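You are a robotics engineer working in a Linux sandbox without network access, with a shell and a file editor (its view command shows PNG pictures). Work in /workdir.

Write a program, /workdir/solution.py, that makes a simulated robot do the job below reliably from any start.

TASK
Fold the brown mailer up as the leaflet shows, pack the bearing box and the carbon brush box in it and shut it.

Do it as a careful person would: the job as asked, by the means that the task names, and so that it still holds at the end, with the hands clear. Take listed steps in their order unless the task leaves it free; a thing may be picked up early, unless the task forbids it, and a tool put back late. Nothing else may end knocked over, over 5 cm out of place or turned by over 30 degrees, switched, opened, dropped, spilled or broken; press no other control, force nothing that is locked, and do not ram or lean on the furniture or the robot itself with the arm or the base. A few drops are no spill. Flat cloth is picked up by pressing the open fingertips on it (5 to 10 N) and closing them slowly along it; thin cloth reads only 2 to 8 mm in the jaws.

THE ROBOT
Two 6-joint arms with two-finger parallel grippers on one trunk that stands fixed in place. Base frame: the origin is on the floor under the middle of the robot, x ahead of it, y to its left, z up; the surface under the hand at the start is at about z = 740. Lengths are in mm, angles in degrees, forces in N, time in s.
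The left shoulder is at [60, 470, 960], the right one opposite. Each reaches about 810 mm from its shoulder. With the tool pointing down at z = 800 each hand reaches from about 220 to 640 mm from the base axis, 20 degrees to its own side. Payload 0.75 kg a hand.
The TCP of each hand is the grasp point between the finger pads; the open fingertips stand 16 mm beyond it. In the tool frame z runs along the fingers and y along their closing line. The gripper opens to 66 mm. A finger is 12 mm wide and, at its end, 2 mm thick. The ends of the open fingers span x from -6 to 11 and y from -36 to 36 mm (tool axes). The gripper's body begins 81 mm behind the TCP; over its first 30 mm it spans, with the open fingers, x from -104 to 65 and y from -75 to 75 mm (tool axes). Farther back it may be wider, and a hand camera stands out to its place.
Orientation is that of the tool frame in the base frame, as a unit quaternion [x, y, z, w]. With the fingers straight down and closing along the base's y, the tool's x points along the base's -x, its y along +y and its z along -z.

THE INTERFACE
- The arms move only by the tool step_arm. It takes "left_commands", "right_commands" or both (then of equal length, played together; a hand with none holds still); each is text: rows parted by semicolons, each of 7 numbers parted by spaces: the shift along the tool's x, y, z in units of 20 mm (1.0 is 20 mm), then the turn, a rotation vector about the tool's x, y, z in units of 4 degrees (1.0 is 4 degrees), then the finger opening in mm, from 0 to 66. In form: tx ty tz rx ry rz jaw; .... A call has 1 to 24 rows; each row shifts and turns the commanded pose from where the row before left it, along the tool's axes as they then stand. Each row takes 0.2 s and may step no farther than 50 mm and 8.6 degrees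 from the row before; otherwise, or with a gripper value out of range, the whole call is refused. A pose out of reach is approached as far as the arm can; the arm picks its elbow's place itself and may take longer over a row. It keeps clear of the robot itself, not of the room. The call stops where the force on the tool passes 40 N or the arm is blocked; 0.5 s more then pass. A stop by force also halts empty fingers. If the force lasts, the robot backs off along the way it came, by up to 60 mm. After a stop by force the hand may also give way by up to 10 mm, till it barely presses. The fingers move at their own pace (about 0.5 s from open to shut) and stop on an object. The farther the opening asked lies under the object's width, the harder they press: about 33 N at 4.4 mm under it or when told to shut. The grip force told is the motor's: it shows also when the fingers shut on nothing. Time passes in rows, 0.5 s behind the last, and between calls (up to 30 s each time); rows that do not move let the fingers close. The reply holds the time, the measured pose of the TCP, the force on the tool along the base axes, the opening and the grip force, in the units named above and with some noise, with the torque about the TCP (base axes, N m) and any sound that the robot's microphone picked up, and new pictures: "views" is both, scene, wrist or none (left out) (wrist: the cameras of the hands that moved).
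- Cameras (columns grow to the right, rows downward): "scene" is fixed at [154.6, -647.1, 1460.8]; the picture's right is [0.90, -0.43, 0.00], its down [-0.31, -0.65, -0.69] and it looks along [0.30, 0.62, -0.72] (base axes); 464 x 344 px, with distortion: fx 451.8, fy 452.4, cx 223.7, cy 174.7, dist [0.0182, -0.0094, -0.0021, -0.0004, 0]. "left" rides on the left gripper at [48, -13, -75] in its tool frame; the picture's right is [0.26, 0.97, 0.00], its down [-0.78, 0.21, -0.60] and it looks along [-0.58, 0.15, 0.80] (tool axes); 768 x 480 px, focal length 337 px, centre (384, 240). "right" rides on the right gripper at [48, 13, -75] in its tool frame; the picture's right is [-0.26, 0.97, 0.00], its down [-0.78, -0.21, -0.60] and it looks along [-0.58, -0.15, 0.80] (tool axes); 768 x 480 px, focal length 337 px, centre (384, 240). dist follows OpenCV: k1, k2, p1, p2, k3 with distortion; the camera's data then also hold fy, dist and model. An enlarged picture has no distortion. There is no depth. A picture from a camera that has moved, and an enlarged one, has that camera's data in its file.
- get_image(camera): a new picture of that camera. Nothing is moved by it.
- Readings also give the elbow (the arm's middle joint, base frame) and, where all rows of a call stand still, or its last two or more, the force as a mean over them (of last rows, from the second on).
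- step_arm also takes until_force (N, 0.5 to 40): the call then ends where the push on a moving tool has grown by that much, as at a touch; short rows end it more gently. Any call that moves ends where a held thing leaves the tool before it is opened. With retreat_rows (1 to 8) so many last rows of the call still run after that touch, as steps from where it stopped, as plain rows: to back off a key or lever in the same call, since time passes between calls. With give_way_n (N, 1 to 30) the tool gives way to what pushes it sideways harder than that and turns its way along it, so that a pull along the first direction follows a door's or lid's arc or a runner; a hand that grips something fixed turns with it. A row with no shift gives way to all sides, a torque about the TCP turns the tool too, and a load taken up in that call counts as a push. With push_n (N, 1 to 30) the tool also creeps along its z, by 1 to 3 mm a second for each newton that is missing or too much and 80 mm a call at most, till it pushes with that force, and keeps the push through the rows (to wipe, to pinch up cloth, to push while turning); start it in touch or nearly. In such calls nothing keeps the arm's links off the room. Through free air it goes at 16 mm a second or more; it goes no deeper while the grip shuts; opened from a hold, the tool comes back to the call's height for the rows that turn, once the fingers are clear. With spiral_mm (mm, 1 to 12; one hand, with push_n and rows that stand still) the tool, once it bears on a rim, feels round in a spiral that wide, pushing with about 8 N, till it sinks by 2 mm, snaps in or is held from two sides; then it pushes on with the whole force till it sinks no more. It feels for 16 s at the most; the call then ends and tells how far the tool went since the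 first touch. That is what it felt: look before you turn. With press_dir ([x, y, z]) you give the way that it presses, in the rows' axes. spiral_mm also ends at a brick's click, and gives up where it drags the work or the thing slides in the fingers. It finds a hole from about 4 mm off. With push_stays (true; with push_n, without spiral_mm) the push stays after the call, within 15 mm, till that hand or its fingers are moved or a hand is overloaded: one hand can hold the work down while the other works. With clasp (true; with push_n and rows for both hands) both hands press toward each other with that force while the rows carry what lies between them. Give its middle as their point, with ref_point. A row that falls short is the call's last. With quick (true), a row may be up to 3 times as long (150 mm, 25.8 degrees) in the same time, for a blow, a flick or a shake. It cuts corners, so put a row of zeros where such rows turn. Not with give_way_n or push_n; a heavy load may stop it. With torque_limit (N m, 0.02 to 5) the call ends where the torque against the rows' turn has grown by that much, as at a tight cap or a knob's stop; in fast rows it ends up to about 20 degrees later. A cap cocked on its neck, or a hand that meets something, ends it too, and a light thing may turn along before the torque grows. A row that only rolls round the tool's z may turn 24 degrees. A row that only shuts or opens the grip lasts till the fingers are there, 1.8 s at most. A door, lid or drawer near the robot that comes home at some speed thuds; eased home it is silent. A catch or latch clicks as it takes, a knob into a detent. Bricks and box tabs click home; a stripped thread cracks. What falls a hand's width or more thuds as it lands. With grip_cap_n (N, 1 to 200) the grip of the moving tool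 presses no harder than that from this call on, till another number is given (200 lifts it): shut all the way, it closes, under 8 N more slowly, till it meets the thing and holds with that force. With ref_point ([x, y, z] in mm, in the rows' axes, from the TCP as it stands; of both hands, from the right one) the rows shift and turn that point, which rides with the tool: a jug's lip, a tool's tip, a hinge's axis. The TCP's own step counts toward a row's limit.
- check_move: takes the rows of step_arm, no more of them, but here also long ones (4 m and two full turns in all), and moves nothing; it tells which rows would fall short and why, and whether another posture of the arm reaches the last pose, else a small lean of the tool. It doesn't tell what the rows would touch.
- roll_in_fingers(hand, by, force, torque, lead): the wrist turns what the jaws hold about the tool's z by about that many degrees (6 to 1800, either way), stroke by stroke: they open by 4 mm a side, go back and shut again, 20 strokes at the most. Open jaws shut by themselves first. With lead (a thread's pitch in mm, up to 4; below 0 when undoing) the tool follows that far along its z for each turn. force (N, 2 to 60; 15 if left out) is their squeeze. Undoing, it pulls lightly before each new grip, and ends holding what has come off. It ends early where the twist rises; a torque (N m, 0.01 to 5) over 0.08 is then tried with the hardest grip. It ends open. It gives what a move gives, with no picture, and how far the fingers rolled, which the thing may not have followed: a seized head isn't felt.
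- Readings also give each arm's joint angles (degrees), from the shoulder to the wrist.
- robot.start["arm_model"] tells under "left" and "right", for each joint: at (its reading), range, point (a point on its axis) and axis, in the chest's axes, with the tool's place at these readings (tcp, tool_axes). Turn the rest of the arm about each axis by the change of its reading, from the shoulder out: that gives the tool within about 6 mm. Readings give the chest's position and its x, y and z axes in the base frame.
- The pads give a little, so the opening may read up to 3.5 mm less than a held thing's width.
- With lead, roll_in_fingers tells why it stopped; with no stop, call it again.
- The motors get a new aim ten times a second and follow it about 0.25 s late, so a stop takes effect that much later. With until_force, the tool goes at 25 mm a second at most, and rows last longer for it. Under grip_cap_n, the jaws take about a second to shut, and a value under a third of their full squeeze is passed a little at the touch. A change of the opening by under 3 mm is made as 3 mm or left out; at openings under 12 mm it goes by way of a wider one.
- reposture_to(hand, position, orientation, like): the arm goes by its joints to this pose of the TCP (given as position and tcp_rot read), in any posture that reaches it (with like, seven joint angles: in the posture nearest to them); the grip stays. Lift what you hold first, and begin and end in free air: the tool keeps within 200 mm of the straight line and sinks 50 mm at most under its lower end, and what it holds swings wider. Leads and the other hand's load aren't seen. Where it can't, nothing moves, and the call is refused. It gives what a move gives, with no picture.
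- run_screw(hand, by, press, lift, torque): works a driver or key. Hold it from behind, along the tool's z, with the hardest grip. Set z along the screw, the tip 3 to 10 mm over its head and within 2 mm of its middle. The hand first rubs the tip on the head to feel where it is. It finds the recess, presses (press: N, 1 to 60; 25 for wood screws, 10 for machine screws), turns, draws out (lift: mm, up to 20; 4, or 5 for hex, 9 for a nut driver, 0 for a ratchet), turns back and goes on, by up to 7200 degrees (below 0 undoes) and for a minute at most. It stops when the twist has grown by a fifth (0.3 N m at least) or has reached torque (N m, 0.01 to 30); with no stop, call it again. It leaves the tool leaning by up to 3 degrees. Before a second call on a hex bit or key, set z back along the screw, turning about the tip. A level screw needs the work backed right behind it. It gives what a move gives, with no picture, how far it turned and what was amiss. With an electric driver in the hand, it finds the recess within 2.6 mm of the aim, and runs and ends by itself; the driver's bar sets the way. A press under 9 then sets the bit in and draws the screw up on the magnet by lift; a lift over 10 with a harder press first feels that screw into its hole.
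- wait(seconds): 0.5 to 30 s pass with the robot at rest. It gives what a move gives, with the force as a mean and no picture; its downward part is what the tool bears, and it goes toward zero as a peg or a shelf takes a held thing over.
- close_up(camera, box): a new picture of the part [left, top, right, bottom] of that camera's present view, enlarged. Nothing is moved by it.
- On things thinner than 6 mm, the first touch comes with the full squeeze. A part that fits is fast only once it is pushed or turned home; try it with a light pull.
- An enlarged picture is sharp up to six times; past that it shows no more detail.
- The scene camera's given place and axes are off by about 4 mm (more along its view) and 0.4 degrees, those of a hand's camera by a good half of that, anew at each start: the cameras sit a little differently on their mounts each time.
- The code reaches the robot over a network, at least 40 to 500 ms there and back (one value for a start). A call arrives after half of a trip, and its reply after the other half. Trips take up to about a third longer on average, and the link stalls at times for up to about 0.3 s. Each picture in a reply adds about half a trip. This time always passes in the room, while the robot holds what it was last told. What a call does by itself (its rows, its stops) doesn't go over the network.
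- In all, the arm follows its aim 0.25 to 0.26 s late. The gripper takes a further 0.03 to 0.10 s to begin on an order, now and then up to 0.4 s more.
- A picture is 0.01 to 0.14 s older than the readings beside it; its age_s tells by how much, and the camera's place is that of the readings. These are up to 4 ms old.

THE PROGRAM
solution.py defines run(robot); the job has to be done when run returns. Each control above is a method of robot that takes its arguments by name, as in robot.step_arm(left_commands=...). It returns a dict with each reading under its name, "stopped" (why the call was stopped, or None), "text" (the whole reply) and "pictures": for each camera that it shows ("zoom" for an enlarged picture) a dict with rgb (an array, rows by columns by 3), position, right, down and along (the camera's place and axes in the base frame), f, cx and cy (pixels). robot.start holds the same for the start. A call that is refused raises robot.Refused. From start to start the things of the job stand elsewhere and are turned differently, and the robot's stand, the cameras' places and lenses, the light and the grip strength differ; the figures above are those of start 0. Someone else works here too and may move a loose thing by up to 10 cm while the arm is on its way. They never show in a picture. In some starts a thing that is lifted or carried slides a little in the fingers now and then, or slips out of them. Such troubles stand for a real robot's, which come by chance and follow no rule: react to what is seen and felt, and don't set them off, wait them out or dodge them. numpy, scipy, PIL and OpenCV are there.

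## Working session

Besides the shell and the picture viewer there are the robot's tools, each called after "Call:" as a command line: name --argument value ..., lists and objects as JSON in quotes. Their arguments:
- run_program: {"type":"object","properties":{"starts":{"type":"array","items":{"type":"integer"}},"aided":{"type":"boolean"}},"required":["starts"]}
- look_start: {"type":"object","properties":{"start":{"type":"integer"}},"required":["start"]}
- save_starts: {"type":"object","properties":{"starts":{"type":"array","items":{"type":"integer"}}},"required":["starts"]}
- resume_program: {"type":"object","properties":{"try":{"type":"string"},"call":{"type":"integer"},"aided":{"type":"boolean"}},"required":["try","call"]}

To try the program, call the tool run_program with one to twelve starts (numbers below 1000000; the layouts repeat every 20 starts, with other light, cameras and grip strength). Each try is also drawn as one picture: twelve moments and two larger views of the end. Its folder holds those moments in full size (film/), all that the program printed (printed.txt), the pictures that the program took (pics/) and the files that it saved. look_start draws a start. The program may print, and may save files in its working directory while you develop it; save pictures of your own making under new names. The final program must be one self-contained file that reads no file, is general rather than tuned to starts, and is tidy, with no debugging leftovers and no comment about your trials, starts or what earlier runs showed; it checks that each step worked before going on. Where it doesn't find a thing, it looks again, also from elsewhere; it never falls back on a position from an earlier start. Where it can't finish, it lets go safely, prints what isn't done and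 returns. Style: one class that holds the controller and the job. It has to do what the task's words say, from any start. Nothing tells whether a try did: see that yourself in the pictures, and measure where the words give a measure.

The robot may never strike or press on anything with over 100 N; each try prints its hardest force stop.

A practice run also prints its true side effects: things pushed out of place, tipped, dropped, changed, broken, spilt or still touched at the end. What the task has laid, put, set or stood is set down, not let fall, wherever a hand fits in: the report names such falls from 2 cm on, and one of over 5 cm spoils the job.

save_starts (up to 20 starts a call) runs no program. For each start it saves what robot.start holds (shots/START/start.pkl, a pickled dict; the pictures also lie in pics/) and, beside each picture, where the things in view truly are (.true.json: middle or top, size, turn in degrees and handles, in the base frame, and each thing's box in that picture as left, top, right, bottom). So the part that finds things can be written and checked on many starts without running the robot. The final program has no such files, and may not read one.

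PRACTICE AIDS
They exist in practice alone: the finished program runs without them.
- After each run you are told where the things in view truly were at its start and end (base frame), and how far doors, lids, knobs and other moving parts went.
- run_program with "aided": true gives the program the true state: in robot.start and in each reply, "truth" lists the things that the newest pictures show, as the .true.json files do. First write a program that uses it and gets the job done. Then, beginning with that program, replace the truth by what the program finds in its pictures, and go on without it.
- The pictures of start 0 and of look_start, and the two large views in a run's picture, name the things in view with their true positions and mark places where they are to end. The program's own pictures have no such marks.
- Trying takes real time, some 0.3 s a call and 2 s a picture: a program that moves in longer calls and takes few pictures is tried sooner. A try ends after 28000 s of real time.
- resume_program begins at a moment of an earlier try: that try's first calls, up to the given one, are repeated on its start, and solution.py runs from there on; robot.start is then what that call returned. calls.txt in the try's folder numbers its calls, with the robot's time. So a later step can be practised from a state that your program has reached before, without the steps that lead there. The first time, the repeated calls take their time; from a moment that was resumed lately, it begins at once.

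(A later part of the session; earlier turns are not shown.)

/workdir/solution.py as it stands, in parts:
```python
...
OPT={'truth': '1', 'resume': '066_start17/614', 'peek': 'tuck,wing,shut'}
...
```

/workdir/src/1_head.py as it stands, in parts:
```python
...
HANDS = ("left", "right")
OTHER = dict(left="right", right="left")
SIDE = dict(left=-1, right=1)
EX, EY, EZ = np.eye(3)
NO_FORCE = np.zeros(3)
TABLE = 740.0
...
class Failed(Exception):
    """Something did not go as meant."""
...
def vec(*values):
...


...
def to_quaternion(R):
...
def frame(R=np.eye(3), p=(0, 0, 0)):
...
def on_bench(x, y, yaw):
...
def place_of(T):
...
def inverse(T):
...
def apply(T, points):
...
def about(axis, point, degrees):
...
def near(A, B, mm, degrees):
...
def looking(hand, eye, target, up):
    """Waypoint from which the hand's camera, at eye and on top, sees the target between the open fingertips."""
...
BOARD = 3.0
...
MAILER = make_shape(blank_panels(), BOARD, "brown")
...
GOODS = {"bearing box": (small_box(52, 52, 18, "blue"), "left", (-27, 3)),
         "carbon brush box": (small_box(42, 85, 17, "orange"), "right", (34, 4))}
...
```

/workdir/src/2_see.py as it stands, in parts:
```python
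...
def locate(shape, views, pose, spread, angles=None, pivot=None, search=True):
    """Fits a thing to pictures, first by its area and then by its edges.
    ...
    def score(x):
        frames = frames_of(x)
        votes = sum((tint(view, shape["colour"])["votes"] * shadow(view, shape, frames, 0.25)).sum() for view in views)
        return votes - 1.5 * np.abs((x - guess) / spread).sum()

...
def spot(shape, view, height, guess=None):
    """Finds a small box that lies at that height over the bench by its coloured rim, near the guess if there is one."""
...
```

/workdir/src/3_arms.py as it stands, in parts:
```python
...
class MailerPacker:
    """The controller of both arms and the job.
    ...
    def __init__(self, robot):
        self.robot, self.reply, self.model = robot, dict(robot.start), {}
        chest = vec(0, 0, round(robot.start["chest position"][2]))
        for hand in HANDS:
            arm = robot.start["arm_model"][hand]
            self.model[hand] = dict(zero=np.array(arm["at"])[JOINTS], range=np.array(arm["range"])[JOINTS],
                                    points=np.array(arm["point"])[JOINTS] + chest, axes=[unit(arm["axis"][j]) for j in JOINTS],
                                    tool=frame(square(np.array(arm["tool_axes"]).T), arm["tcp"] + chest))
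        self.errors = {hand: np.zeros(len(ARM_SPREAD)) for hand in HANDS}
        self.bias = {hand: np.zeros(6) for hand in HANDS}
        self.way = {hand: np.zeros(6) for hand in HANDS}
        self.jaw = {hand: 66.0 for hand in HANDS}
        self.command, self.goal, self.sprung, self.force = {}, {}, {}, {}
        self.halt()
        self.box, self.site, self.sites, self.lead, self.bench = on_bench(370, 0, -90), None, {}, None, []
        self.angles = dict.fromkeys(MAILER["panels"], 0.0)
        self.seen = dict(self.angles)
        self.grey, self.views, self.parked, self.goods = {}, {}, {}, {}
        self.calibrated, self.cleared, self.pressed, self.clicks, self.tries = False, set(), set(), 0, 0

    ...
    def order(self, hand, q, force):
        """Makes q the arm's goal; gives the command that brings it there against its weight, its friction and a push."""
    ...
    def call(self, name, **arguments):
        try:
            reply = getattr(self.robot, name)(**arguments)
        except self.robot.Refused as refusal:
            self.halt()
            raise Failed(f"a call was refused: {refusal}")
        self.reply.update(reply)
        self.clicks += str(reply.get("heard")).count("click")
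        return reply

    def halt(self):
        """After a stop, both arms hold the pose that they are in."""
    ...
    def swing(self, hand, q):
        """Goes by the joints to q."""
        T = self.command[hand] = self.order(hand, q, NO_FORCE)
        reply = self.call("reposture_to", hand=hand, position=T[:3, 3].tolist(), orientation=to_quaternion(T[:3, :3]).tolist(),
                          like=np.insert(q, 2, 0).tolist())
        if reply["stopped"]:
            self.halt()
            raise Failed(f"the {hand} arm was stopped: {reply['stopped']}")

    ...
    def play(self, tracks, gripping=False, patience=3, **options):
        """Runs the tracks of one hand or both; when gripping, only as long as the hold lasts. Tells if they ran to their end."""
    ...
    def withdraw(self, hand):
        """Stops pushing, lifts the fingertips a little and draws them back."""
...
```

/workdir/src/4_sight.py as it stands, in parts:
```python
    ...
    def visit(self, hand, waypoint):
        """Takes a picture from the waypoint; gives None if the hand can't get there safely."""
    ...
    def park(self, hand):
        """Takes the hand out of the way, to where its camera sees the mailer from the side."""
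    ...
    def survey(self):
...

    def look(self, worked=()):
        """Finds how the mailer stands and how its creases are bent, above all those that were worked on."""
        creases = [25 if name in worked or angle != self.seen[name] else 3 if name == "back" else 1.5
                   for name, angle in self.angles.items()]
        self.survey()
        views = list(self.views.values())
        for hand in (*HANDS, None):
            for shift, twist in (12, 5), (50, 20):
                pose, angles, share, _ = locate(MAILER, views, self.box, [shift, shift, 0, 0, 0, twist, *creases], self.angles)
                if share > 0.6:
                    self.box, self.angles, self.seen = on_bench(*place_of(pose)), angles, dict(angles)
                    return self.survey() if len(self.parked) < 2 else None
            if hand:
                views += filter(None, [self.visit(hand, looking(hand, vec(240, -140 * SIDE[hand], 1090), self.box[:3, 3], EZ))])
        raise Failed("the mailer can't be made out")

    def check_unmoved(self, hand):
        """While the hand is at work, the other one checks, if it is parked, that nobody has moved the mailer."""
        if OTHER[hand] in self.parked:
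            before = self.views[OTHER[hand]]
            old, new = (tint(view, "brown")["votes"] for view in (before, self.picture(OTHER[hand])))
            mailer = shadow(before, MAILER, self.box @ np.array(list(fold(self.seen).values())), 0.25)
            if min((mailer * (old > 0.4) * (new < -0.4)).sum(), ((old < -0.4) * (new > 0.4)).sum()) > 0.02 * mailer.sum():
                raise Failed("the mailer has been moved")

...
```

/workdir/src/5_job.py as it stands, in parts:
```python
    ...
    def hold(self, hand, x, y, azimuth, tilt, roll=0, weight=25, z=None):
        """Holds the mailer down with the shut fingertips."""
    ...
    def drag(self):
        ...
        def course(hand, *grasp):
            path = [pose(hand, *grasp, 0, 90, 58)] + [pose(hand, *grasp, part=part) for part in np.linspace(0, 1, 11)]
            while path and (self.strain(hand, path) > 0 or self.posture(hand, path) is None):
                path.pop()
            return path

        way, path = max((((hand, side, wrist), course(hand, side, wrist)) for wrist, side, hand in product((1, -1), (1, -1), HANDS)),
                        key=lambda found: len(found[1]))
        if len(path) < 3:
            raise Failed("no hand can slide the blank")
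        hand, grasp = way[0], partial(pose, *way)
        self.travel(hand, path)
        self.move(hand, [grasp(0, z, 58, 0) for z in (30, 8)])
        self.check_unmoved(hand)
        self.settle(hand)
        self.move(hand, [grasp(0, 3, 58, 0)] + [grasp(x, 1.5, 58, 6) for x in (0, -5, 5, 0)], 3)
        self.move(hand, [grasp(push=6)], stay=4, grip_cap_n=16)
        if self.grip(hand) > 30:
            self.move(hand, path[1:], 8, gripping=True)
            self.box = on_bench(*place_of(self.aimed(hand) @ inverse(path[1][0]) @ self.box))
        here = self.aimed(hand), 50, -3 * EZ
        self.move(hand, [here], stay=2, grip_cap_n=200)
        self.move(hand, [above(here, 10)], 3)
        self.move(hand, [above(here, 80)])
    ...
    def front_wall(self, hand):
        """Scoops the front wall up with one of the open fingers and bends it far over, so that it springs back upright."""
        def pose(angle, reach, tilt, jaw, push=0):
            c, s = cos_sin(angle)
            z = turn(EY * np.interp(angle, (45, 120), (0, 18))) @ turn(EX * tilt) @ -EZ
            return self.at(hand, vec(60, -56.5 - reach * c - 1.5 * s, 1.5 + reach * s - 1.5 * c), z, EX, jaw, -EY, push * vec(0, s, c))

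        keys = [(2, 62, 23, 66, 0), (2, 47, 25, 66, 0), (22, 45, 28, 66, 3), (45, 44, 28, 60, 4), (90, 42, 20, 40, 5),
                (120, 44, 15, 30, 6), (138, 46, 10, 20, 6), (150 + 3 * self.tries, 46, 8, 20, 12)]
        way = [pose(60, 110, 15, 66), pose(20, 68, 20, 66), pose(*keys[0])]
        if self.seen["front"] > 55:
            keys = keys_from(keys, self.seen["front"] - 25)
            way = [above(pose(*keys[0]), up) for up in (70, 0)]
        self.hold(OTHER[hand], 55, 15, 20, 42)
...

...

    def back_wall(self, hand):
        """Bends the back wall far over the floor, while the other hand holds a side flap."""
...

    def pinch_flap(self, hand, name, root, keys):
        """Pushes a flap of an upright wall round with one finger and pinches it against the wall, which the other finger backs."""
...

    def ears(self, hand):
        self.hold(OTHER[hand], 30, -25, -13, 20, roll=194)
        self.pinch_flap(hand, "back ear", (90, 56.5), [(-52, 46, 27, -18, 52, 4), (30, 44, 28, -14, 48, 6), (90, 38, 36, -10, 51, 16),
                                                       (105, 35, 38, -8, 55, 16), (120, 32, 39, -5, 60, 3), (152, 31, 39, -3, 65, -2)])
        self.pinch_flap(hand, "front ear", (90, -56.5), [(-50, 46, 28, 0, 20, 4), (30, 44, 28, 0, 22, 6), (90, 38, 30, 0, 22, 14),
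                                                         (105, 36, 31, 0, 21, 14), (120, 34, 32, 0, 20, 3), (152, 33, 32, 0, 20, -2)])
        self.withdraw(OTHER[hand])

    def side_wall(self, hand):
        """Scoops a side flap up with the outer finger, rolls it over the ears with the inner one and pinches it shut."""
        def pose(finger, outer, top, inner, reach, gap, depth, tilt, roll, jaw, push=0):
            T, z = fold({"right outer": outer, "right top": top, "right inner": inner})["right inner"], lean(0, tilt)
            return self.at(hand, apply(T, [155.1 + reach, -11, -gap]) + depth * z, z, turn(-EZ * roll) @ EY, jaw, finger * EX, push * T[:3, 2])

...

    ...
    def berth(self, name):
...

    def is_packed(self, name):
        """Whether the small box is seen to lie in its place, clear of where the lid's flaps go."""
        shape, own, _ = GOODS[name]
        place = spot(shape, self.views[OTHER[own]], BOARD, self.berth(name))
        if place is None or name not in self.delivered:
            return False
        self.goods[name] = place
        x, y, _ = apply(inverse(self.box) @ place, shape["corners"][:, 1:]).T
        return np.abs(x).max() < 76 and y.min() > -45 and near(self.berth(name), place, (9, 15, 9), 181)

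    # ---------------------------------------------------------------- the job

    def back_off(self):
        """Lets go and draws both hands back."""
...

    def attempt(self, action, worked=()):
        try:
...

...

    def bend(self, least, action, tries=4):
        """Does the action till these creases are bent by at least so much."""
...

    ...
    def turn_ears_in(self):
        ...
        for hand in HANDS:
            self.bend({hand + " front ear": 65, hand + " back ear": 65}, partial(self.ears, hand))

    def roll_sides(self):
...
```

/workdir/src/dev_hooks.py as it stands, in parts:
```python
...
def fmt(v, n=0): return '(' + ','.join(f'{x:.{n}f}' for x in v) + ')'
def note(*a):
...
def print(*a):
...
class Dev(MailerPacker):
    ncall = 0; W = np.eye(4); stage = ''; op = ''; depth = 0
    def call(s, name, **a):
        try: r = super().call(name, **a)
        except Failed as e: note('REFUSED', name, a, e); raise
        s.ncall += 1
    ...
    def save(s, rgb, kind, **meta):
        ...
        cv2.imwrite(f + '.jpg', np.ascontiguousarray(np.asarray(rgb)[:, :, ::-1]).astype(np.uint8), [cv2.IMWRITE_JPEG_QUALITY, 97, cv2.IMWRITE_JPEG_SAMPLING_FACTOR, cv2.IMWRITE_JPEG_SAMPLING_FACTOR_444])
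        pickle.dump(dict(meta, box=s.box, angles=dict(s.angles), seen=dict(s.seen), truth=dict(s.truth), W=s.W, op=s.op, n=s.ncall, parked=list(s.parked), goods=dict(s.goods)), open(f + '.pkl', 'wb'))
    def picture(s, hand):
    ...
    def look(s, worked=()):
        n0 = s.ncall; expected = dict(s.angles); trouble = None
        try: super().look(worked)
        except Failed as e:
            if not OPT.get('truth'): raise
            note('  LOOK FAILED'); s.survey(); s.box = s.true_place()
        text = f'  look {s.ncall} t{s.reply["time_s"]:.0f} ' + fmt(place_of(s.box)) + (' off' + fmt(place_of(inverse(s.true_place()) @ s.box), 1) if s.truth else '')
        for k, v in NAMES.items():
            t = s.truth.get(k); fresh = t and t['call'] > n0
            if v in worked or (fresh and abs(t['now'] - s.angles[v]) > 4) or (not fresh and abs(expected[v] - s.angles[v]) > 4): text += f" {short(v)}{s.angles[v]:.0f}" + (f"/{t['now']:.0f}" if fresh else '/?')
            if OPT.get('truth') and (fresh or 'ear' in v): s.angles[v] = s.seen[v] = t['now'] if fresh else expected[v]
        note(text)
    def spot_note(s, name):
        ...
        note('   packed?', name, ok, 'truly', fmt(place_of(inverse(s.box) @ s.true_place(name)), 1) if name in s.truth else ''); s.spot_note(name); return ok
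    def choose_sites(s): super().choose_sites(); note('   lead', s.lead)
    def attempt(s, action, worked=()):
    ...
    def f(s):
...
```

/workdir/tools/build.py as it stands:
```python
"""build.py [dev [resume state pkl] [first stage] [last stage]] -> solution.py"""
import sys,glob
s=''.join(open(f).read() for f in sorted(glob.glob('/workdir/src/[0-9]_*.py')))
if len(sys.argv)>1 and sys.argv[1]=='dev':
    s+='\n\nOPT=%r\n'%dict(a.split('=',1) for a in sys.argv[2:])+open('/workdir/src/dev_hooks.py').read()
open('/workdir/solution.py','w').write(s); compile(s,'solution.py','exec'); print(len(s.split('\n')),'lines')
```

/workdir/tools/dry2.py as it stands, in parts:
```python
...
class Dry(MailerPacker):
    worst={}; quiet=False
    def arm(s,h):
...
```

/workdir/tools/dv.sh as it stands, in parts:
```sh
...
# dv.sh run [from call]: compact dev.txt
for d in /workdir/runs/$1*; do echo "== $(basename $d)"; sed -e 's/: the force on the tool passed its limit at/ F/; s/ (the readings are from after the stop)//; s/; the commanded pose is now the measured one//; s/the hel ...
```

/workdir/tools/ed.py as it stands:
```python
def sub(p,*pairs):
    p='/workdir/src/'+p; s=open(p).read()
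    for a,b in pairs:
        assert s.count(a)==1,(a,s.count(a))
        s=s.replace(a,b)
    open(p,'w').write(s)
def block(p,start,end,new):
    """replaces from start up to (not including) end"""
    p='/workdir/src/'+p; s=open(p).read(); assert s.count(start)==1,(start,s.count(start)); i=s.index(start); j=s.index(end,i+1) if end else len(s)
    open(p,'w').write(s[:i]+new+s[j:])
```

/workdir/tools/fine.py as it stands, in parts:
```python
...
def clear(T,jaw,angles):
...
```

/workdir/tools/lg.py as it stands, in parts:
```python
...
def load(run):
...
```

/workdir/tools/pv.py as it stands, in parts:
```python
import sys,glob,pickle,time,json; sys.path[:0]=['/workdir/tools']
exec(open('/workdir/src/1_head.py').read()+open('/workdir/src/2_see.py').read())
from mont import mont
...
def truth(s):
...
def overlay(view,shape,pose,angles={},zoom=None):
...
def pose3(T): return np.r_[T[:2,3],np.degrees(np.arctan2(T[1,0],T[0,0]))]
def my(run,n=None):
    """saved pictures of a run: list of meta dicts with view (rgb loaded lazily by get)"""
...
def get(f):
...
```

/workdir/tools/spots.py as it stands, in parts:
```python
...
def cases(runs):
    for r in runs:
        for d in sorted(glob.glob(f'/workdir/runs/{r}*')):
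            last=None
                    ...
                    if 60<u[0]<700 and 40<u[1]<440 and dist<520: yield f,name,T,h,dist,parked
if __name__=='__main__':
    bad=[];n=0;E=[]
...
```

```bash
cd /workdir && cat > /tmp/e.py <<'EOF'
exec(open('/workdir/tools/ed.py').read())
block('5_job.py','    def is_packed(','    # ---------------------------------------------------------------- the job','''    def is_packed(self, name):
        """Whether the small box is seen to lie in its place, clear of where the lid's flaps go."""
        shape, own, _ = GOODS[name]
        if self.goods[name] is None or self.goods[name][2, 3] < TABLE + 1:
            return False
        place = spot(shape, self.views[OTHER[own]], BOARD, self.berth(name))
        self.goods[name] = self.berth(name) if place is None else place
        x, y, _ = apply(inverse(self.box) @ self.goods[name], shape["corners"][:, 1:]).T
        return place is not None and np.abs(x).max() < 76 and y.min() > -45 and near(self.berth(name), place, (9, 15, 9), 181)

''')
sub('3_arms.py',("""        T = self.command[hand] = self.order(hand, q, NO_FORCE)
        reply = self.call("reposture_to", hand=hand, position=T[:3, 3].tolist(), orientation=to_quaternion(T[:3, :3]).tolist(),
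                          like=np.insert(q, 2, 0).tolist())
        if reply""","""        start, before = self.goal[hand], self.command[hand]
        T = self.command[hand] = self.order(hand, q, NO_FORCE)
        try:
            reply = self.call("reposture_to", hand=hand, position=T[:3, 3].tolist(), orientation=to_quaternion(T[:3, :3]).tolist(),
                              like=np.insert(q, 2, 0).tolist())
        except self.robot.Refused:
            self.command[hand] = before
            self.play({hand: [(row, self.jaw[hand], NO_FORCE) for row in np.linspace(start, q, int(np.abs(q - start).max() / 4) + 2)]})
            return
        if reply"""),
("""        try:
            reply = getattr(self.robot, name)(**arguments)
        except self.robot.Refused as refusal:
            self.halt()
            raise Failed(f"a call was refused: {refusal}")
""","""        reply = getattr(self.robot, name)(**arguments)
"""))
sub('dev_hooks.py',("except Failed as e: note('REFUSED', name, a, e); raise","except s.robot.Refused as e: note('REFUSED', name, fmt(a.get('like', [])), e); raise"))
EOF
python3 /tmp/e.py; ls runs/066_start3/my | grep -E "04[6-8].*jpg|073.*jpg" | tr '\n' ' '; cat > /tmp/a.py <<'EOF'
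exec(open('/workdir/tools/pv.py').read())
NAMES = {'front wall': 'front', 'back wall': 'back', 'lid': 'lid', 'tuck flap': 'tuck'}
for s_ in HANDS: NAMES.update({s_ + ' ' + a: s_ + ' ' + b for a, b in (('front ear', 'front ear'), ('back ear', 'back ear'), ('outer wall', 'outer'), ('wall top', 'top'), ('inner wall', 'inner'), ('lid wing', 'wing'))})
def show(run,ns,worked):
    V=[get(f) for f in my(run,ns) if 'zoom' not in f]; m=V[-1][1]
    creases=[25 if n in worked or a!=m['seen'][n] else 3 if n=='back' else 1.5 for n,a in m['angles'].items()]
    pose,ang,share,_=locate(MAILER,[v for v,_ in V],m['box'],[12,12,0,0,0,5,*creases],m['angles'])
    print(share,pose3(pose),{k:(round(ang[k]),round(m['truth'].get('brown mailer '+kk,{}).get('now',-99))) for kk,k in NAMES.items()})
    return np.concatenate([overlay(v,MAILER,pose,ang,420) for v,_ in V],1)
I=np.concatenate([show('066_start3',range(470,476),['front']),show('066_start3',range(735,739),['left front ear','left back ear'])],0)
cv2.imwrite('/workdir/view/m.png',cv2.resize(I[:,:,::-1],None,fx=1.4,fy=1.4))
EOF
python3 /tmp/a.py
```

```text
0073_right.jpg 0471_left.jpg 0473_right.jpg 0476_left.jpg 0479_right.jpg 0485_left.jpg 0487_right.jpg 0736_left.jpg 0738_right.jpg 0.48208955223880595 [ 396.8   -33.63 -103.64] {'front': (77, 88), 'back': (0, 16), 'lid': (0, -1), 'tuck': (-1, 0), 'left front ear': (-25, -15), 'left back ear': (-1, 0), 'left outer': (2, 0), 'left top': (1, 0), 'left inner': (21, 20), 'left wing': (0, 0), 'right front ear': (2, -15), 'right back ear': (0, 1), 'right outer': (2, 0), 'right top': (2, 1), 'right inner': (21, 20), 'right wing': (-1, 0)}
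0.9728506787330317 [384.3  -14.18 -89.27] {'front': (88, 88), 'back': (87, 85), 'lid': (0, 1), 'tuck': (-1, 0), 'left front ear': (70, 90), 'left back ear': (91, 88), 'left outer': (1, 0), 'left top': (0, 1), 'left inner': (18, 20), 'left wing': (-1, 0), 'right front ear': (-15, -15), 'right back ear': (-14, -13), 'right outer': (1, 0), 'right top': (-1, 0), 'right inner': (19, 20), 'right wing': (0, 1)}
```

View /workdir/view/m.png

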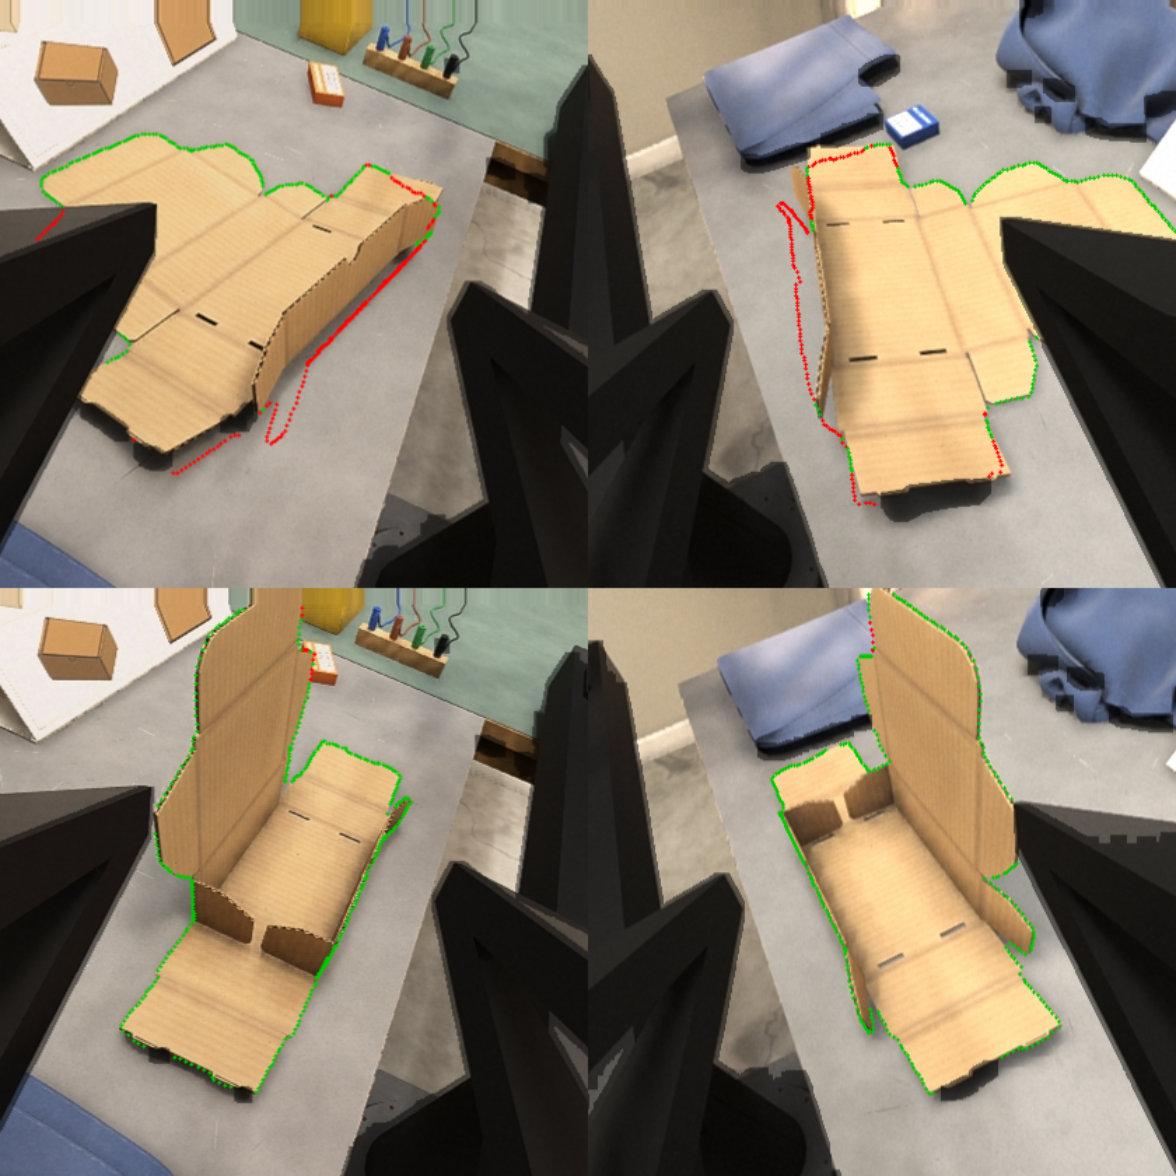

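```bash
cd /workdir && cat > /tmp/e.py <<'EOF'
exec(open('/workdir/tools/ed.py').read())
block('4_sight.py','    def look(self','    def check_unmoved','''    def fit(self, views, worked):
        """Fits the mailer to the views, as it lies on its floor or has rocked back onto its lid; tells if that was clear."""
        creases = [25 if name in worked or angle != self.seen[name] else 3 if name == "back" else 1.5
                   for name, angle in self.angles.items()]
        hinge, back, found = vec(0, 56.5, 0), self.angles["back"], []
        for (shift, twist), rocked in product(((12, 5), (50, 20)), (False, True) if 5 < back < 50 else (False,)):
            rock = about(EX, hinge, -back * rocked)
            pose, angles, share, _ = locate(MAILER, views, self.box @ rock, [shift, shift, 0, 2.4 * rocked, 0, twist, *creases],
                                            self.angles, self.box @ frame(p=hinge * (back < 50)))
            found.append((share, on_bench(*place_of(pose @ inverse(rock))), angles, rocked))
            if share > 0.8:
                break
        share, *state = max(found, key=lambda fit: fit[0])
        if share > 0.6:
            self.box, self.angles, self.rocked = state
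            self.seen = dict(self.angles)
        return share > 0.6

    def look(self, worked=()):
        """Finds how the mailer stands and how its creases are bent, above all those that were worked on."""
        self.survey()
        views = list(self.views.values())
        if self.fit(views, worked):
            return
        for hand in HANDS:
            views += filter(None, [self.visit(hand, looking(hand, vec(240, -140 * SIDE[hand], 1090), self.box[:3, 3], EZ))])
            self.park(hand)
        self.survey()
        if not self.fit(views, worked) and not self.fit(views, self.angles):
            raise Failed("the mailer can't be made out")

''')
sub('4_sight.py',("        if OTHER[hand] in self.parked:\n","        if OTHER[hand] in self.parked and not self.rocked:\n"))
sub('3_arms.py',("        self.seen = dict(self.angles)\n","        self.seen, self.rocked = dict(self.angles), False\n"))
sub('2_see.py',("votes - 1.5 * np.abs((x - guess) / spread).sum()","votes - np.abs((x - guess) / spread) @ np.where(np.arange(len(x)) < 6, 1.5, 6)"))
sub('dev_hooks.py',("n=s.ncall, parked=","n=s.ncall, worked=s.worked, parked="),("ncall = 0; W","worked = None; ncall = 0; W"),
 ("        try: super().look(worked)\n","        s.worked = list(worked)\n        try: super().look(worked)\n"),
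 ("        text = f'  look","        s.worked = None\n        text = f'  look"),("for k, v in NAMES.items():\n            t = s.truth.get(k); fresh","text += ' ROCKED' * s.rocked\n        for k, v in NAMES.items():\n            t = s.truth.get(k); fresh"))
EOF
python3 /tmp/e.py; cat > tools/looks.py <<'EOF'
"""looks.py runs... : replays fit() on the saved surveys"""
import sys,re,os; A=sys.argv[1:]
exec(open('/workdir/tools/pv.py').read())
exec(''.join(open(f).read() for f in sorted(glob.glob('/workdir/src/[3-9]_*.py'))))
NAMES = {'front wall': 'front', 'back wall': 'back', 'lid': 'lid', 'tuck flap': 'tuck'}
for s_ in HANDS: NAMES.update({s_ + ' ' + a: s_ + ' ' + b for a, b in (('front ear', 'front ear'), ('back ear', 'back ear'), ('outer wall', 'outer'), ('wall top', 'top'), ('inner wall', 'inner'), ('lid wing', 'wing'))})
def short(n): return ''.join(w[0] for w in n.split()) if ' ' in n else n[0].upper()
LONG={short(v):v for v in NAMES.values()}
def surveys(r):
    for d in sorted(glob.glob(f'/workdir/runs/{r}*')):
        F=[f for f in my(d.split('/')[-1]) if 'zoom' not in f]; N={int(f.split('/')[-1][:4]):f for f in F}
        for blk in re.split(r'^(?=\[)',open(d+'/dev.txt').read(),flags=re.M):
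            h=blk.split('\n')[0].split(); l=re.search(r'look (\d+)',blk)
            if not l: continue
            n=int(l[1]); c=[k for k in sorted(N) if int(h[0][1:-1])<k<=n and k-2 in N and 'right' in N[k] and 'left' in N[k-2]]
            c=[k for k in c if len(pickle.load(open(N[k]+'.pkl','rb'))['parked'])==2]
            if c: k=c[-1] if h[1] in('calibrate','choose_sites') else c[0]; yield d.split('/')[-1],k,h[1],[LONG[w] for w in h if w in LONG],[N[k-2],N[k]]
def replay(fs,worked):
    V=[get(f) for f in fs]; m=V[-1][1]; c=MailerPacker.__new__(MailerPacker); c.box,c.angles,c.seen,c.rocked=m['box'],dict(m['angles']),m['seen'],False
    ok=c.fit([v for v,_ in V],worked); T={NAMES[k[13:]]:t['now'] for k,t in m['truth'].items() if k[13:] in NAMES and t['call']>=m['n']-2}
    t=m['truth']['brown mailer']; e=pose3(inverse(m['W']@on_bench(*t['centre'][:2],t['yaw']))@c.box)
    return c,ok,T,e,V
if __name__=='__main__':
    E=[]; t0=time.process_time()
    for r in A:
        for run,k,op,worked,fs in surveys(r):
            c,ok,T,e,V=replay(fs,worked); E.append(e)
            bad=[f'{short(n)}{c.angles[n]:.0f}/{a:.0f}' for n,a in T.items() if abs(c.angles[n]-a)>6]
            if not ok or bad or c.rocked or np.abs(e).max()>2.2: print(run,k,op,'' if ok else 'FAIL','rocked'*c.rocked,e.round(1),*bad)
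    print(len(E),np.sqrt((np.array(E)**2).mean(0)),'cpu each',(time.process_time()-t0)/len(E))
EOF
OMP_NUM_THREADS=1 python3 tools/looks.py 066_start3 066_start2 068 066_start17
```

```text
066_start3 473 front_wall  rocked [-0.2 -2.2  0.2]
066_start3 504 shift  rocked [-0.2 -2.8  0.6]
066_start3 738 ears   [ 0.1 -0.8 -0.3] lfe70/90
066_start3 778 ears   [ 0.2 -0.3  0.1] rfe76/90
066_start3 818 side_wall   [ 0.3 -0.4  0.6] li100/37 lt32/56
066_start3 855 side_wall   [ 0.7 -0.1  0.2] li60/37 lt35/56
066_start3 895 side_wall   [0.1 0.  0.4] li61/72 lt84/13
066_start3 936 side_wall   [-0.2  0.5 -0.1] lt56/16
066_start2 696 ears   [-0.3 -0.5  0.2] lfe81/92
066_start2 736 ears   [ 0.3 -0.8  0.5] rbe93/85
066_start2 777 side_wall   [-0.6 -1.2 -0.1] li94/38 lt40/56
066_start2 813 side_wall   [-0.5 -0.9 -0.1] li59/38 lt38/56
066_start2 849 side_wall   [-0.4 -0.4 -0.1] li61/38 lt35/56
066_start2 886 side_wall   [-0.9 -0.7  0.1] li82/38 lt38/56
068_start17 658 side_wall   [ 1.4 -0.6 -0.8] lt95/83
068_start17 713 side_wall   [ 0.7 -0.2 -0. ] rt95/82
066_start17 654 side_wall   [ 1.1 -1.1 -0.8] li79/37 lt70/57
066_start17 690 side_wall   [-0.2 -0.1 -0.5] li50/36 lt44/57
066_start17 726 side_wall   [ 0.7 -0.5 -0.3] li46/36 lt48/57
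066_start17 763 side_wall   [ 0.2 -0.6 -1. ] li55/36 lt40/57
101 [0.58 0.7  0.35] cpu each 0.17883762558415842
```

```bash
cd /workdir && cat > /tmp/a.py <<'EOF'
import sys; sys.argv=['x']; __name__='lib'
exec(open('/workdir/tools/looks.py').read())
I=[]
for run,k,op,worked,fs in list(surveys('066_start2'))+list(surveys('066_start17')):
    if op in('front_wall','back_wall') or (op=='shift' and k>530):
        c,ok,T,e,V=replay(fs,worked+[n for n in MAILER['panels'] if 'ear' in n]); print(run,k,op,{short(n):(round(a),T.get(n)) for n,a in c.angles.items() if 'ear' in n or n in('front','back')})
        if k==602 and run.endswith('2'): I=np.concatenate([overlay(v,MAILER,c.box,c.angles,360) for v,_ in V],1)
cv2.imwrite('/workdir/view/m.png',cv2.resize(I[:,:,::-1],None,fx=1.5,fy=1.5))
EOF
python3 /tmp/a.py; python3 tools/lg.py 066_start2 398 412 | cut -c1-150;  python3 tools/lg.py 066_start17 378 388 | cut -c1-150
```

```text
066_start2 420 front_wall {'F': (94, None), 'B': (19, None), 'lfe': (-38, -38.0), 'rfe': (-38, -38.0), 'lbe': (-1, None), 'rbe': (-49, 0.8)}
066_start2 548 shift {'F': (91, None), 'B': (36, None), 'lfe': (-38, -37.9), 'rfe': (-38, -37.9), 'lbe': (-1, None), 'rbe': (0, 0.7)}
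066_start2 580 back_wall {'F': (91, None), 'B': (87, None), 'lfe': (-38, -37.9), 'rfe': (-38, -37.8), 'lbe': (-14, None), 'rbe': (-13, -13.3)}
066_start2 602 shift {'F': (89, None), 'B': (85, None), 'lfe': (-37, -37.8), 'rfe': (-37, -37.8), 'lbe': (-14, -13.3), 'rbe': (-14, None)}
066_start2 657 shift {'F': (91, None), 'B': (83, None), 'lfe': (-14, -14.3), 'rfe': (-38, -37.6), 'lbe': (91, 87.9), 'rbe': (-14, None)}
066_start17 397 front_wall {'F': (92, None), 'B': (24, None), 'lfe': (-30, -30.6), 'rfe': (-30, -30.6), 'lbe': (0, 0.5), 'rbe': (0, None)}
066_start17 516 back_wall {'F': (92, None), 'B': (87, None), 'lfe': (-30, None), 'rfe': (-30, -30.4), 'lbe': (-13, -13.3), 'rbe': (-13, None)}
066_start17 536 shift {'F': (90, None), 'B': (86, None), 'lfe': (-30, -30.4), 'rfe': (-30, -30.4), 'lbe': (-14, None), 'rbe': (-14, None)}
398 525 step l(-60,-37,53) e(0.5,2.3,2.8) F(-2,-6,0) p(0,5,0) j40/41.2 g2  
399 526 step l(-60,-19,46) e(-0.3,2.4,1.8) F(-1,-6,2) p(-0,5,-3) j30/30.7 g1  
400 528 step l(-61,-12,37) e(-1.2,1.1,1.5) F(-3,-7,6) p(0,4,-4) j20/20.8 g2  
401 529 step l(-61,-7,31) e(-1.0,0.3,4.0) F(-3,-12,14) p(0,6,-10) j20/21.1 g2  
402 530 step l(-61,-7,30) e(-1.0,0.9,2.4) F(7,-1,14) p(0,6,-16) j20/20.5 g1  
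403 531 step l(-61,-6,29) e(-1.0,1.1,1.9) F(5,-2,15) p(0,6,-19) j20/20.1 g0  
404 531 step l(-61,-7,29) e(-1.1,0.7,1.4) F(9,2,16) p(0,6,-21) j20/19.8 g0  
405 532 step l(-63,-8,27) e(-2.9,0.0,-0.5) F(5,-2,18) p(0,6,-23) j20/20.1 g0  
406 539 wait  
407 541 step l(-64,-11,31) e(-4.5,1.8,-2.8) F(2,3,-2) p(0,3,-4) j20/20.5 g0  
408 543 step l(-61,-28,50) e(-1.5,0.7,1.7) F(3,3,-1) p(0,2,-1) j30/31.0 g0  
409 544 step l(-59,-54,54) e(1.1,-0.7,1.9) F(3,3,-2) p(0,0,0) j30/30.7 g0  
410 546 step l(-60,-63,116) e(-0.1,-0.6,2.1) F(-0,-1,-2) p(0,0,0) j30/30.7 g0  
411 548 step r(54,13,17) e(-0.7,-2.1,-1.8) F(-2,2,-3) p(0,0,0) j0/0.0 g22  
412 550 step r(99,30,108) e(-0.4,-0.7,-0.3) F(-3,2,-1) p(0,0,0) j0/0.0 g23  
378 556 step r(60,-13,37) e(0.5,0.4,1.3) F(2,-7,6) p(0,4,-4) j20/21.0 g1  
379 558 step r(60,-8,31) e(0.2,-0.3,3.7) F(3,-12,13) p(0,6,-10) j20/21.8 g3  
380 559 step r(60,-8,30) e(0.3,-0.3,2.4) F(-5,-1,13) p(0,6,-15) j20/20.5 g0  
381 560 step r(61,-8,29) e(0.6,-0.4,1.8) F(-3,-1,15) p(0,6,-18) j20/20.2 g0  
382 560 step r(65,-7,26) e(5.3,0.2,-1.0) F(-2,-1,16) p(0,6,-21) j20/20.5 g0  
383 567 wait  
384 569 step r(65,-10,29) e(5.0,2.0,-4.6) F(-3,3,0) p(0,3,-4) j20/20.8 g1  
385 571 step r(61,-27,48) e(0.8,1.8,-0.4) F(-3,4,-2) p(0,2,-1) j30/30.0 g0  
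386 572 step r(60,-54,52) e(-0.1,0.0,0.2) F(-4,4,-2) p(0,0,0) j30/30.0 g0  
387 575 step r(60,-63,114) e(-0.4,-0.1,0.2) F(0,-1,-3) p(0,0,0) j30/30.0 g0  
388 577 step l(-54,15,19) e(0.6,0.3,0.2) F(3,3,-2) p(0,0,0) j0/0.0 g15  
```

View /workdir/view/m.png

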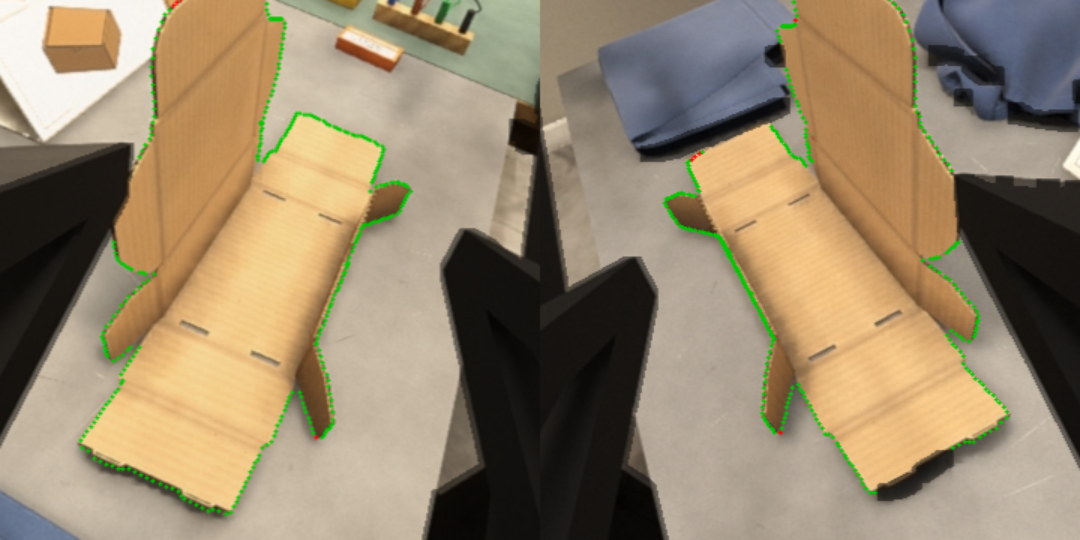

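```bash
cd /workdir && cat > /tmp/e.py <<'EOF'
exec(open('/workdir/tools/ed.py').read())
block('5_job.py','    def ears(self','    def side_wall(','''    def ears(self, hand):
        """Turns in those of the two ears on the hand's side that still stand out."""
        back, front = (self.seen[f"{hand} {name} ear"] for name in ("back", "front"))
        self.hold(OTHER[hand], 30, -25, -13, 20, roll=194)
        if back < 55:
            self.pinch_flap(hand, "back ear", (90, 56.5), [(min(-52, back - 32), 46, 27, -18, 52, 4), (30, 44, 28, -14, 48, 6), (90, 38, 36, -10, 51, 16),
                                                           (105, 35, 38, -8, 55, 16), (120, 32, 39, -5, 60, 3), (152, 31, 39, -3, 65, -2)])
        if front < 55:
            self.pinch_flap(hand, "front ear", (90, -56.5), [(min(-50, front - 32), 46, 28, 0, 20, 4), (30, 44, 28, 0, 22, 6), (90, 38, 30, 0, 22, 14),
                                                             (105, 36, 31, 0, 21, 14), (120, 34, 32, 0, 20, 3), (152, 33, 32, 0, 20, -2)])
        self.withdraw(OTHER[hand])

''')
block('5_job.py','    def attempt(self','    def bend(','''    def endure(self, action):
        """Runs the action, and backs off if it fails; tells if it ran through."""
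        try:
            action()
            return True
        except (Failed, self.robot.Refused) as trouble:
            print("Trouble:", trouble)
            self.back_off()
            return False

    def attempt(self, action, worked=()):
        self.endure(action)
        if self.calibrated and not any(self.endure(partial(self.look, worked)) for _ in range(2)):
            raise Failed("the mailer is lost from sight")

    def achieve(self, what, done, action, worked=(), tries=4):
        """Does the action, with the mailer at its site, till a look shows that it is done."""
        for self.tries in range(tries):
            if done():
                return
            for _ in range(5):
                if self.site is not None and not near(self.site, self.box, (16, 9, 9), 4):
                    self.attempt(self.shift if self.angles["front"] > 60 and not self.rocked else self.drag)
            self.attempt(action, worked)
        if not done():
            raise Failed(f"{what} didn't work")

''')
s=open('/workdir/src/5_job.py').read()
s=s.replace('0, 90, 58)]','0, 90, 54)]').replace('grasp(0, z, 58, 0)','grasp(0, z, 54, 0)').replace('grasp(0, 3, 58, 0)','grasp(0, 3, 54, 0)').replace('grasp(x, 1.5, 58, 6)','grasp(x, 1.5, 54, 6)')
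s=s.replace('(150 + 3 * self.tries, 46, 8, 20, 12)','(148.5 + 3 * self.tries, 46, 8, 20, 12)')
open('/workdir/src/5_job.py','w').write(s)
sub('5_job.py',("""            self.bend({hand + " front ear": 65, hand + " back ear": 65}, partial(self.ears, hand))
""","""            ears = hand + " front ear", hand + " back ear"
            self.bend(dict.fromkeys(ears, 55), partial(self.ears, hand))
            for angles in self.angles, self.seen:
                angles.update(dict.fromkeys(ears, 88))
"""))
sub('dev_hooks.py',("            if OPT.get('truth') and (fresh or 'ear' in v): s.angles[v] = s.seen[v] = t['now'] if fresh else expected[v]\n",""))
EOF
python3 /tmp/e.py; python3 tools/build.py dev truth=1 && OMP_NUM_THREADS=1 python3 tools/smoke.py 17 100 | tail -3 && OMP_NUM_THREADS=1 python3 tools/dry2.py 17 | tail -32 && python3 tools/build.py dev truth=1 resume=066_start17/614 peek=tuck,wing,shut
```

```text
1499 lines
  look 106 t160 (348,23,-87) off(-0.1,-0.1,-0.0) B-0/-0
[106] start_crease B try1

1499 linesTraceback (most recent call last):
  File "/workdir/tools/dry2.py", line 89, in <module>
    r=Fake(int(n)); c=r.c=Dry(r); c.spent=0; c.quiet=len(sys.argv)>2; t=time.process_time(); print('layout',n,np.array(place_of(r.box)).round()); c.run()
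                          ~~~^^^
  File "<string>", line 467, in __init__
  File "<string>", line 550, in halt
  File "/workdir/tools/dry2.py", line 54, in order
    w['q5']=min(w.get('q5',99),abs(q[4])); w['strain']=max(w.get('strain',-99),s.strain(h,[(s.chain(h,q,s.errors[h])[0],)])); s.spent+=time.process_time()-t
                                                                                                                              ^^^^^^^
AttributeError: 'Dry' object has no attribute 'spent'
```

```bash
cd /workdir && sed -i 's/    worst={}; quiet=False/    worst={}; quiet=False; spent=0/' tools/dry2.py && OMP_NUM_THREADS=1 python3 tools/dry2.py 17 | tail -32 | cut -c1-150
```

```text
layout 17 [345.  23. -87.]
 calibrate [] 117s {'swing': 56, 'q5': 46, 'strain': 8, 'apart': 106} [348.  23. -87.]  
 start_crease ['back'] 44s {'swing': 99, 'q5': 38, 'strain': -26, 'apart': 206} [348.  23. -87.]  
 choose_sites [] 30s {'swing': 99, 'q5': 53, 'strain': -82, 'apart': 316} [348.  23. -87.]  left
 make_room [] 38s {'swing': 99, 'q5': 23, 'strain': -60, 'apart': 438} [348.  23. -87.]   bear->[420. 390. -90.]
 make_room [] 12s {'swing': 99, 'q5': 64, 'strain': -82, 'apart': 438} [348.  23. -87.]  
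 make_room [] 12s {'swing': 99, 'q5': 53, 'strain': -82, 'apart': 450} [348.  23. -87.]  
 drag [] 25s {'swing': 84, 'q5': 28, 'strain': -70, 'apart': 237} [365.  10. -90.]  
 start_crease ['left inner'] 43s {'swing': 99, 'q5': 41, 'strain': -5, 'apart': 198} [365.  10. -90.]  
 start_crease ['right inner'] 43s {'swing': 99, 'q5': 38, 'strain': 11, 'apart': 210} [365.  10. -90.]  
 drag [] 25s {'swing': 81, 'q5': 25, 'strain': -82, 'apart': 249} [388.  30. -78.]  
 start_crease ['front'] 43s {'swing': 99, 'q5': 50, 'strain': -9, 'apart': 231} [388.  30. -78.]  
 front_wall ['front'] 58s {'swing': 57, 'q5': 27, 'strain': 0, 'apart': 16} [388.  30. -78.]  
 lift_lid ['back'] 51s {'swing': 34, 'q5': 32, 'strain': -19, 'apart': 78} [388.  30. -78.]  
 back_wall ['back'] 58s {'swing': 35, 'q5': 30, 'strain': -12, 'apart': 85} [388.  30. -78.]  
 shift [] 30s {'swing': 31, 'q5': 51, 'strain': -47, 'apart': 127} [385.   0. -88.]  
 ears ['left front ear'] 77s {'swing': 17, 'q5': 29, 'strain': -13, 'apart': 35} [385.   0. -88.]  
 ears ['right front ear'] 77s {'swing': 18, 'q5': 26, 'strain': -23, 'apart': 35} [385.   0. -88.]  
 side_wall ['left outer'] 72s {'swing': 30, 'q5': 30, 'strain': -40, 'apart': 2} [385.   0. -88.] {'left top': 10} 
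 lock_side [] 18s {'swing': 34, 'q5': 60, 'strain': -50, 'apart': 239} [385.   0. -88.] {'left top': 9} 
 side_wall ['right outer'] 72s {'swing': 32, 'q5': 33, 'strain': -38, 'apart': 2} [384.   0. -88.] {'left top': 9, 'right top': 15, 'right inner': -8}
 lock_side [] 18s {'swing': 35, 'q5': 56, 'strain': -47, 'apart': 242} [384.   0. -88.] {'left top': 9, 'right top': 15, 'right inner': -8} 
 <lambda> [] 37s {'swing': 34, 'q5': 47, 'strain': -14, 'apart': 180} [384.   0. -88.] {'left top': 9, 'right top': 15, 'right inner': -8}  bear->[386
 <lambda> [] 37s {'swing': 49, 'q5': 50, 'strain': -21, 'apart': 189} [384.   0. -88.] {'left top': 9, 'right top': 16, 'right inner': -8}  carb->[389
 tuck ['tuck'] 64s {'swing': 30, 'q5': 50, 'strain': -11, 'apart': 42} [384.   0. -88.] {'left top': 9, 'right top': 16, 'right inner': -8} 
 wing ['right wing'] 56s {'swing': 21, 'q5': 50, 'strain': -11, 'apart': 29} [384.   0. -88.] {'left top': 9, 'right top': 16, 'right inner': -8} 
 wing ['left wing'] 56s {'swing': 21, 'q5': 43, 'strain': -13, 'apart': 29} [384.   0. -88.] {'left top': 9, 'right top': 16, 'right inner': -8} 
 shut ['lid'] 66s {'swing': 25, 'q5': 28, 'strain': 0, 'apart': 22} [384.   0. -88.] {'tuck': -4, 'left top': 9, 'right top': 16, 'right inner': -8} 
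The mailer is folded, packed and shut.
 sim 1280s calls 633 pics 109 cpu 15
```

Call:
resume_program --try "066_start17" --call 614 --aided true

```text
start 17: the program ran to its end; ended at 1765 s after 469 calls; force stops 0; side effects: none; picture: runs/069_start17/film.png
truly, at the start (base frame, mm): brown mailer middle [345.0, 23.0, 741.0], turned -87.0 degrees; bearing box middle [443.0, 352.0, 749.0], turned 171.0 degrees; brown mailer inside top [349.0, 24.0, 743.0], turned -87.0 degrees; carbon brush box middle [431.0, -275.0, 748.0], turned 22.0 degrees; brown mailer right outer wall middle [352.0, -97.0, 741.0], turned to -0.0 degrees (shut 90.0, open 0.0); brown mailer right wall top middle [354.0, -128.0, 741.0], turned to 0.0 degrees (shut 90.0, open 0.0); brown mailer right inner wall middle [356.0, -159.0, 741.0], turned to 0.0 degrees (shut 90.0, open 0.0); brown mailer right front ear middle [269.0, -96.0, 741.0], turned to -0.0 degrees (shut 90.0, open 0.0); brown mailer right back ear middle [434.0, -86.0, 741.0], turned to 0.0 degrees (shut 90.0, open 0.0); brown mailer front wall middle [262.0, 19.0, 741.0], turned to 0.0 degrees (shut 90.0, open 0.0); brown mailer back wall middle [429.0, 28.0, 741.0], turned to -0.0 degrees (shut 90.0, open 0.0); brown mailer left inner wall middle [335.0, 205.0, 741.0], turned to 0.0 degrees (shut 90.0, open 0.0); brown mailer right lid wing middle [518.0, -69.0, 741.0], turned to 0.0 degrees (shut 90.0, open 0.0); brown mailer left wall top middle [337.0, 175.0, 741.0], turned to 0.0 degrees (shut 90.0, open 0.0); brown mailer left back ear middle [421.0, 143.0, 741.0], turned to 0.0 degrees (shut 90.0, open 0.0); brown mailer left outer wall middle [338.0, 144.0, 741.0], turned to -0.0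 degrees (shut 90.0, open 0.0)
truly, at the end (base frame, mm): green plug middle [348.0, -368.0, 770.0], turned -90.0 degrees; black plug middle [310.0, -368.0, 770.0], turned -90.0 degrees; brown plug middle [386.0, -368.0, 770.0], turned -90.0 degrees; brown mailer right wall top middle [385.0, -84.0, 796.0], turned to 93.0 degrees (shut 90.0, open 0.0); brown mailer left wall top middle [380.0, 96.0, 796.0], turned to 93.3 degrees (shut 90.0, open 0.0); blue plug middle [424.0, -368.0, 770.0], turned -90.0 degrees; brown mailer right outer wall middle [385.0, -87.0, 769.0], turned to 89.5 degrees (shut 90.0, open 0.0); brown mailer left outer wall middle [380.0, 100.0, 769.0], turned to 89.5 degrees (shut 90.0, open 0.0); brown mailer right lid wing middle [385.0, -76.0, 774.0], turned to 88.9 degrees (shut 90.0, open 0.0); brown mailer left lid wing middle [380.0, 88.0, 774.0], turned to 88.9 degrees (shut 90.0, open 0.0); brown mailer right inner wall middle [384.0, -80.0, 769.0], turned to 86.3 degrees (shut 90.0, open 0.0); brown mailer left inner wall middle [380.0, 92.0, 769.0], turned to 85.9 degrees (shut 90.0, open 0.0); brown mailer lid middle [383.0, 6.0, 794.0], turned to 91.5 degrees (shut 90.0, open 0.0); brown mailer front wall middle [325.0, 5.0, 769.0], turned to 89.4 degrees (shut 90.0, open 0.0); brown mailer tuck flap middle [329.0, 5.0, 768.0], turned to 88.0 degrees (shut 90.0, open 0.0); brown mailer back wall middle [438.0, 8.0, 769.0], turned to 90.9 degrees (shut 90.0, open 0.0)
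truly, parts that move: brown mailer right outer wall turns from 90 (shut) to 0 (open) degrees: -0 at the start, -0 to 90.5 on the way, 89.5 at the end; brown mailer right wall top turns from 90 (shut) to 0 (open) degrees: 0 at the start, 0 to 98 on the way, 93 at the end; brown mailer right inner wall turns from 90 (shut) to 0 (open) degrees: 0 at the start, 0 to 107.1 on the way, 86.3 at the end; brown mailer right front ear turns from 90 (shut) to 0 (open) degrees: -0 at the start, -0 to 90.1 on the way, 89.5 at the end; brown mailer right back ear turns from 90 (shut) to 0 (open) degrees: 0 at the start, 0 to 90.1 on the way, 89.5 at the end; brown mailer front wall turns from 90 (shut) to 0 (open) degrees: 0 at the start, 0 to 90.6 on the way, 89.4 at the end; brown mailer back wall turns from 90 (shut) to 0 (open) degrees: -0 at the start, -0 to 91.4 on the way, 90.9 at the end; brown mailer left inner wall turns from 90 (shut) to 0 (open) degrees: 0 at the start, 0 to 109.1 on the way, 85.9 at the end
Stopped, as bending the lid and the tuck didn't work. Not done: shutting the lid.
```

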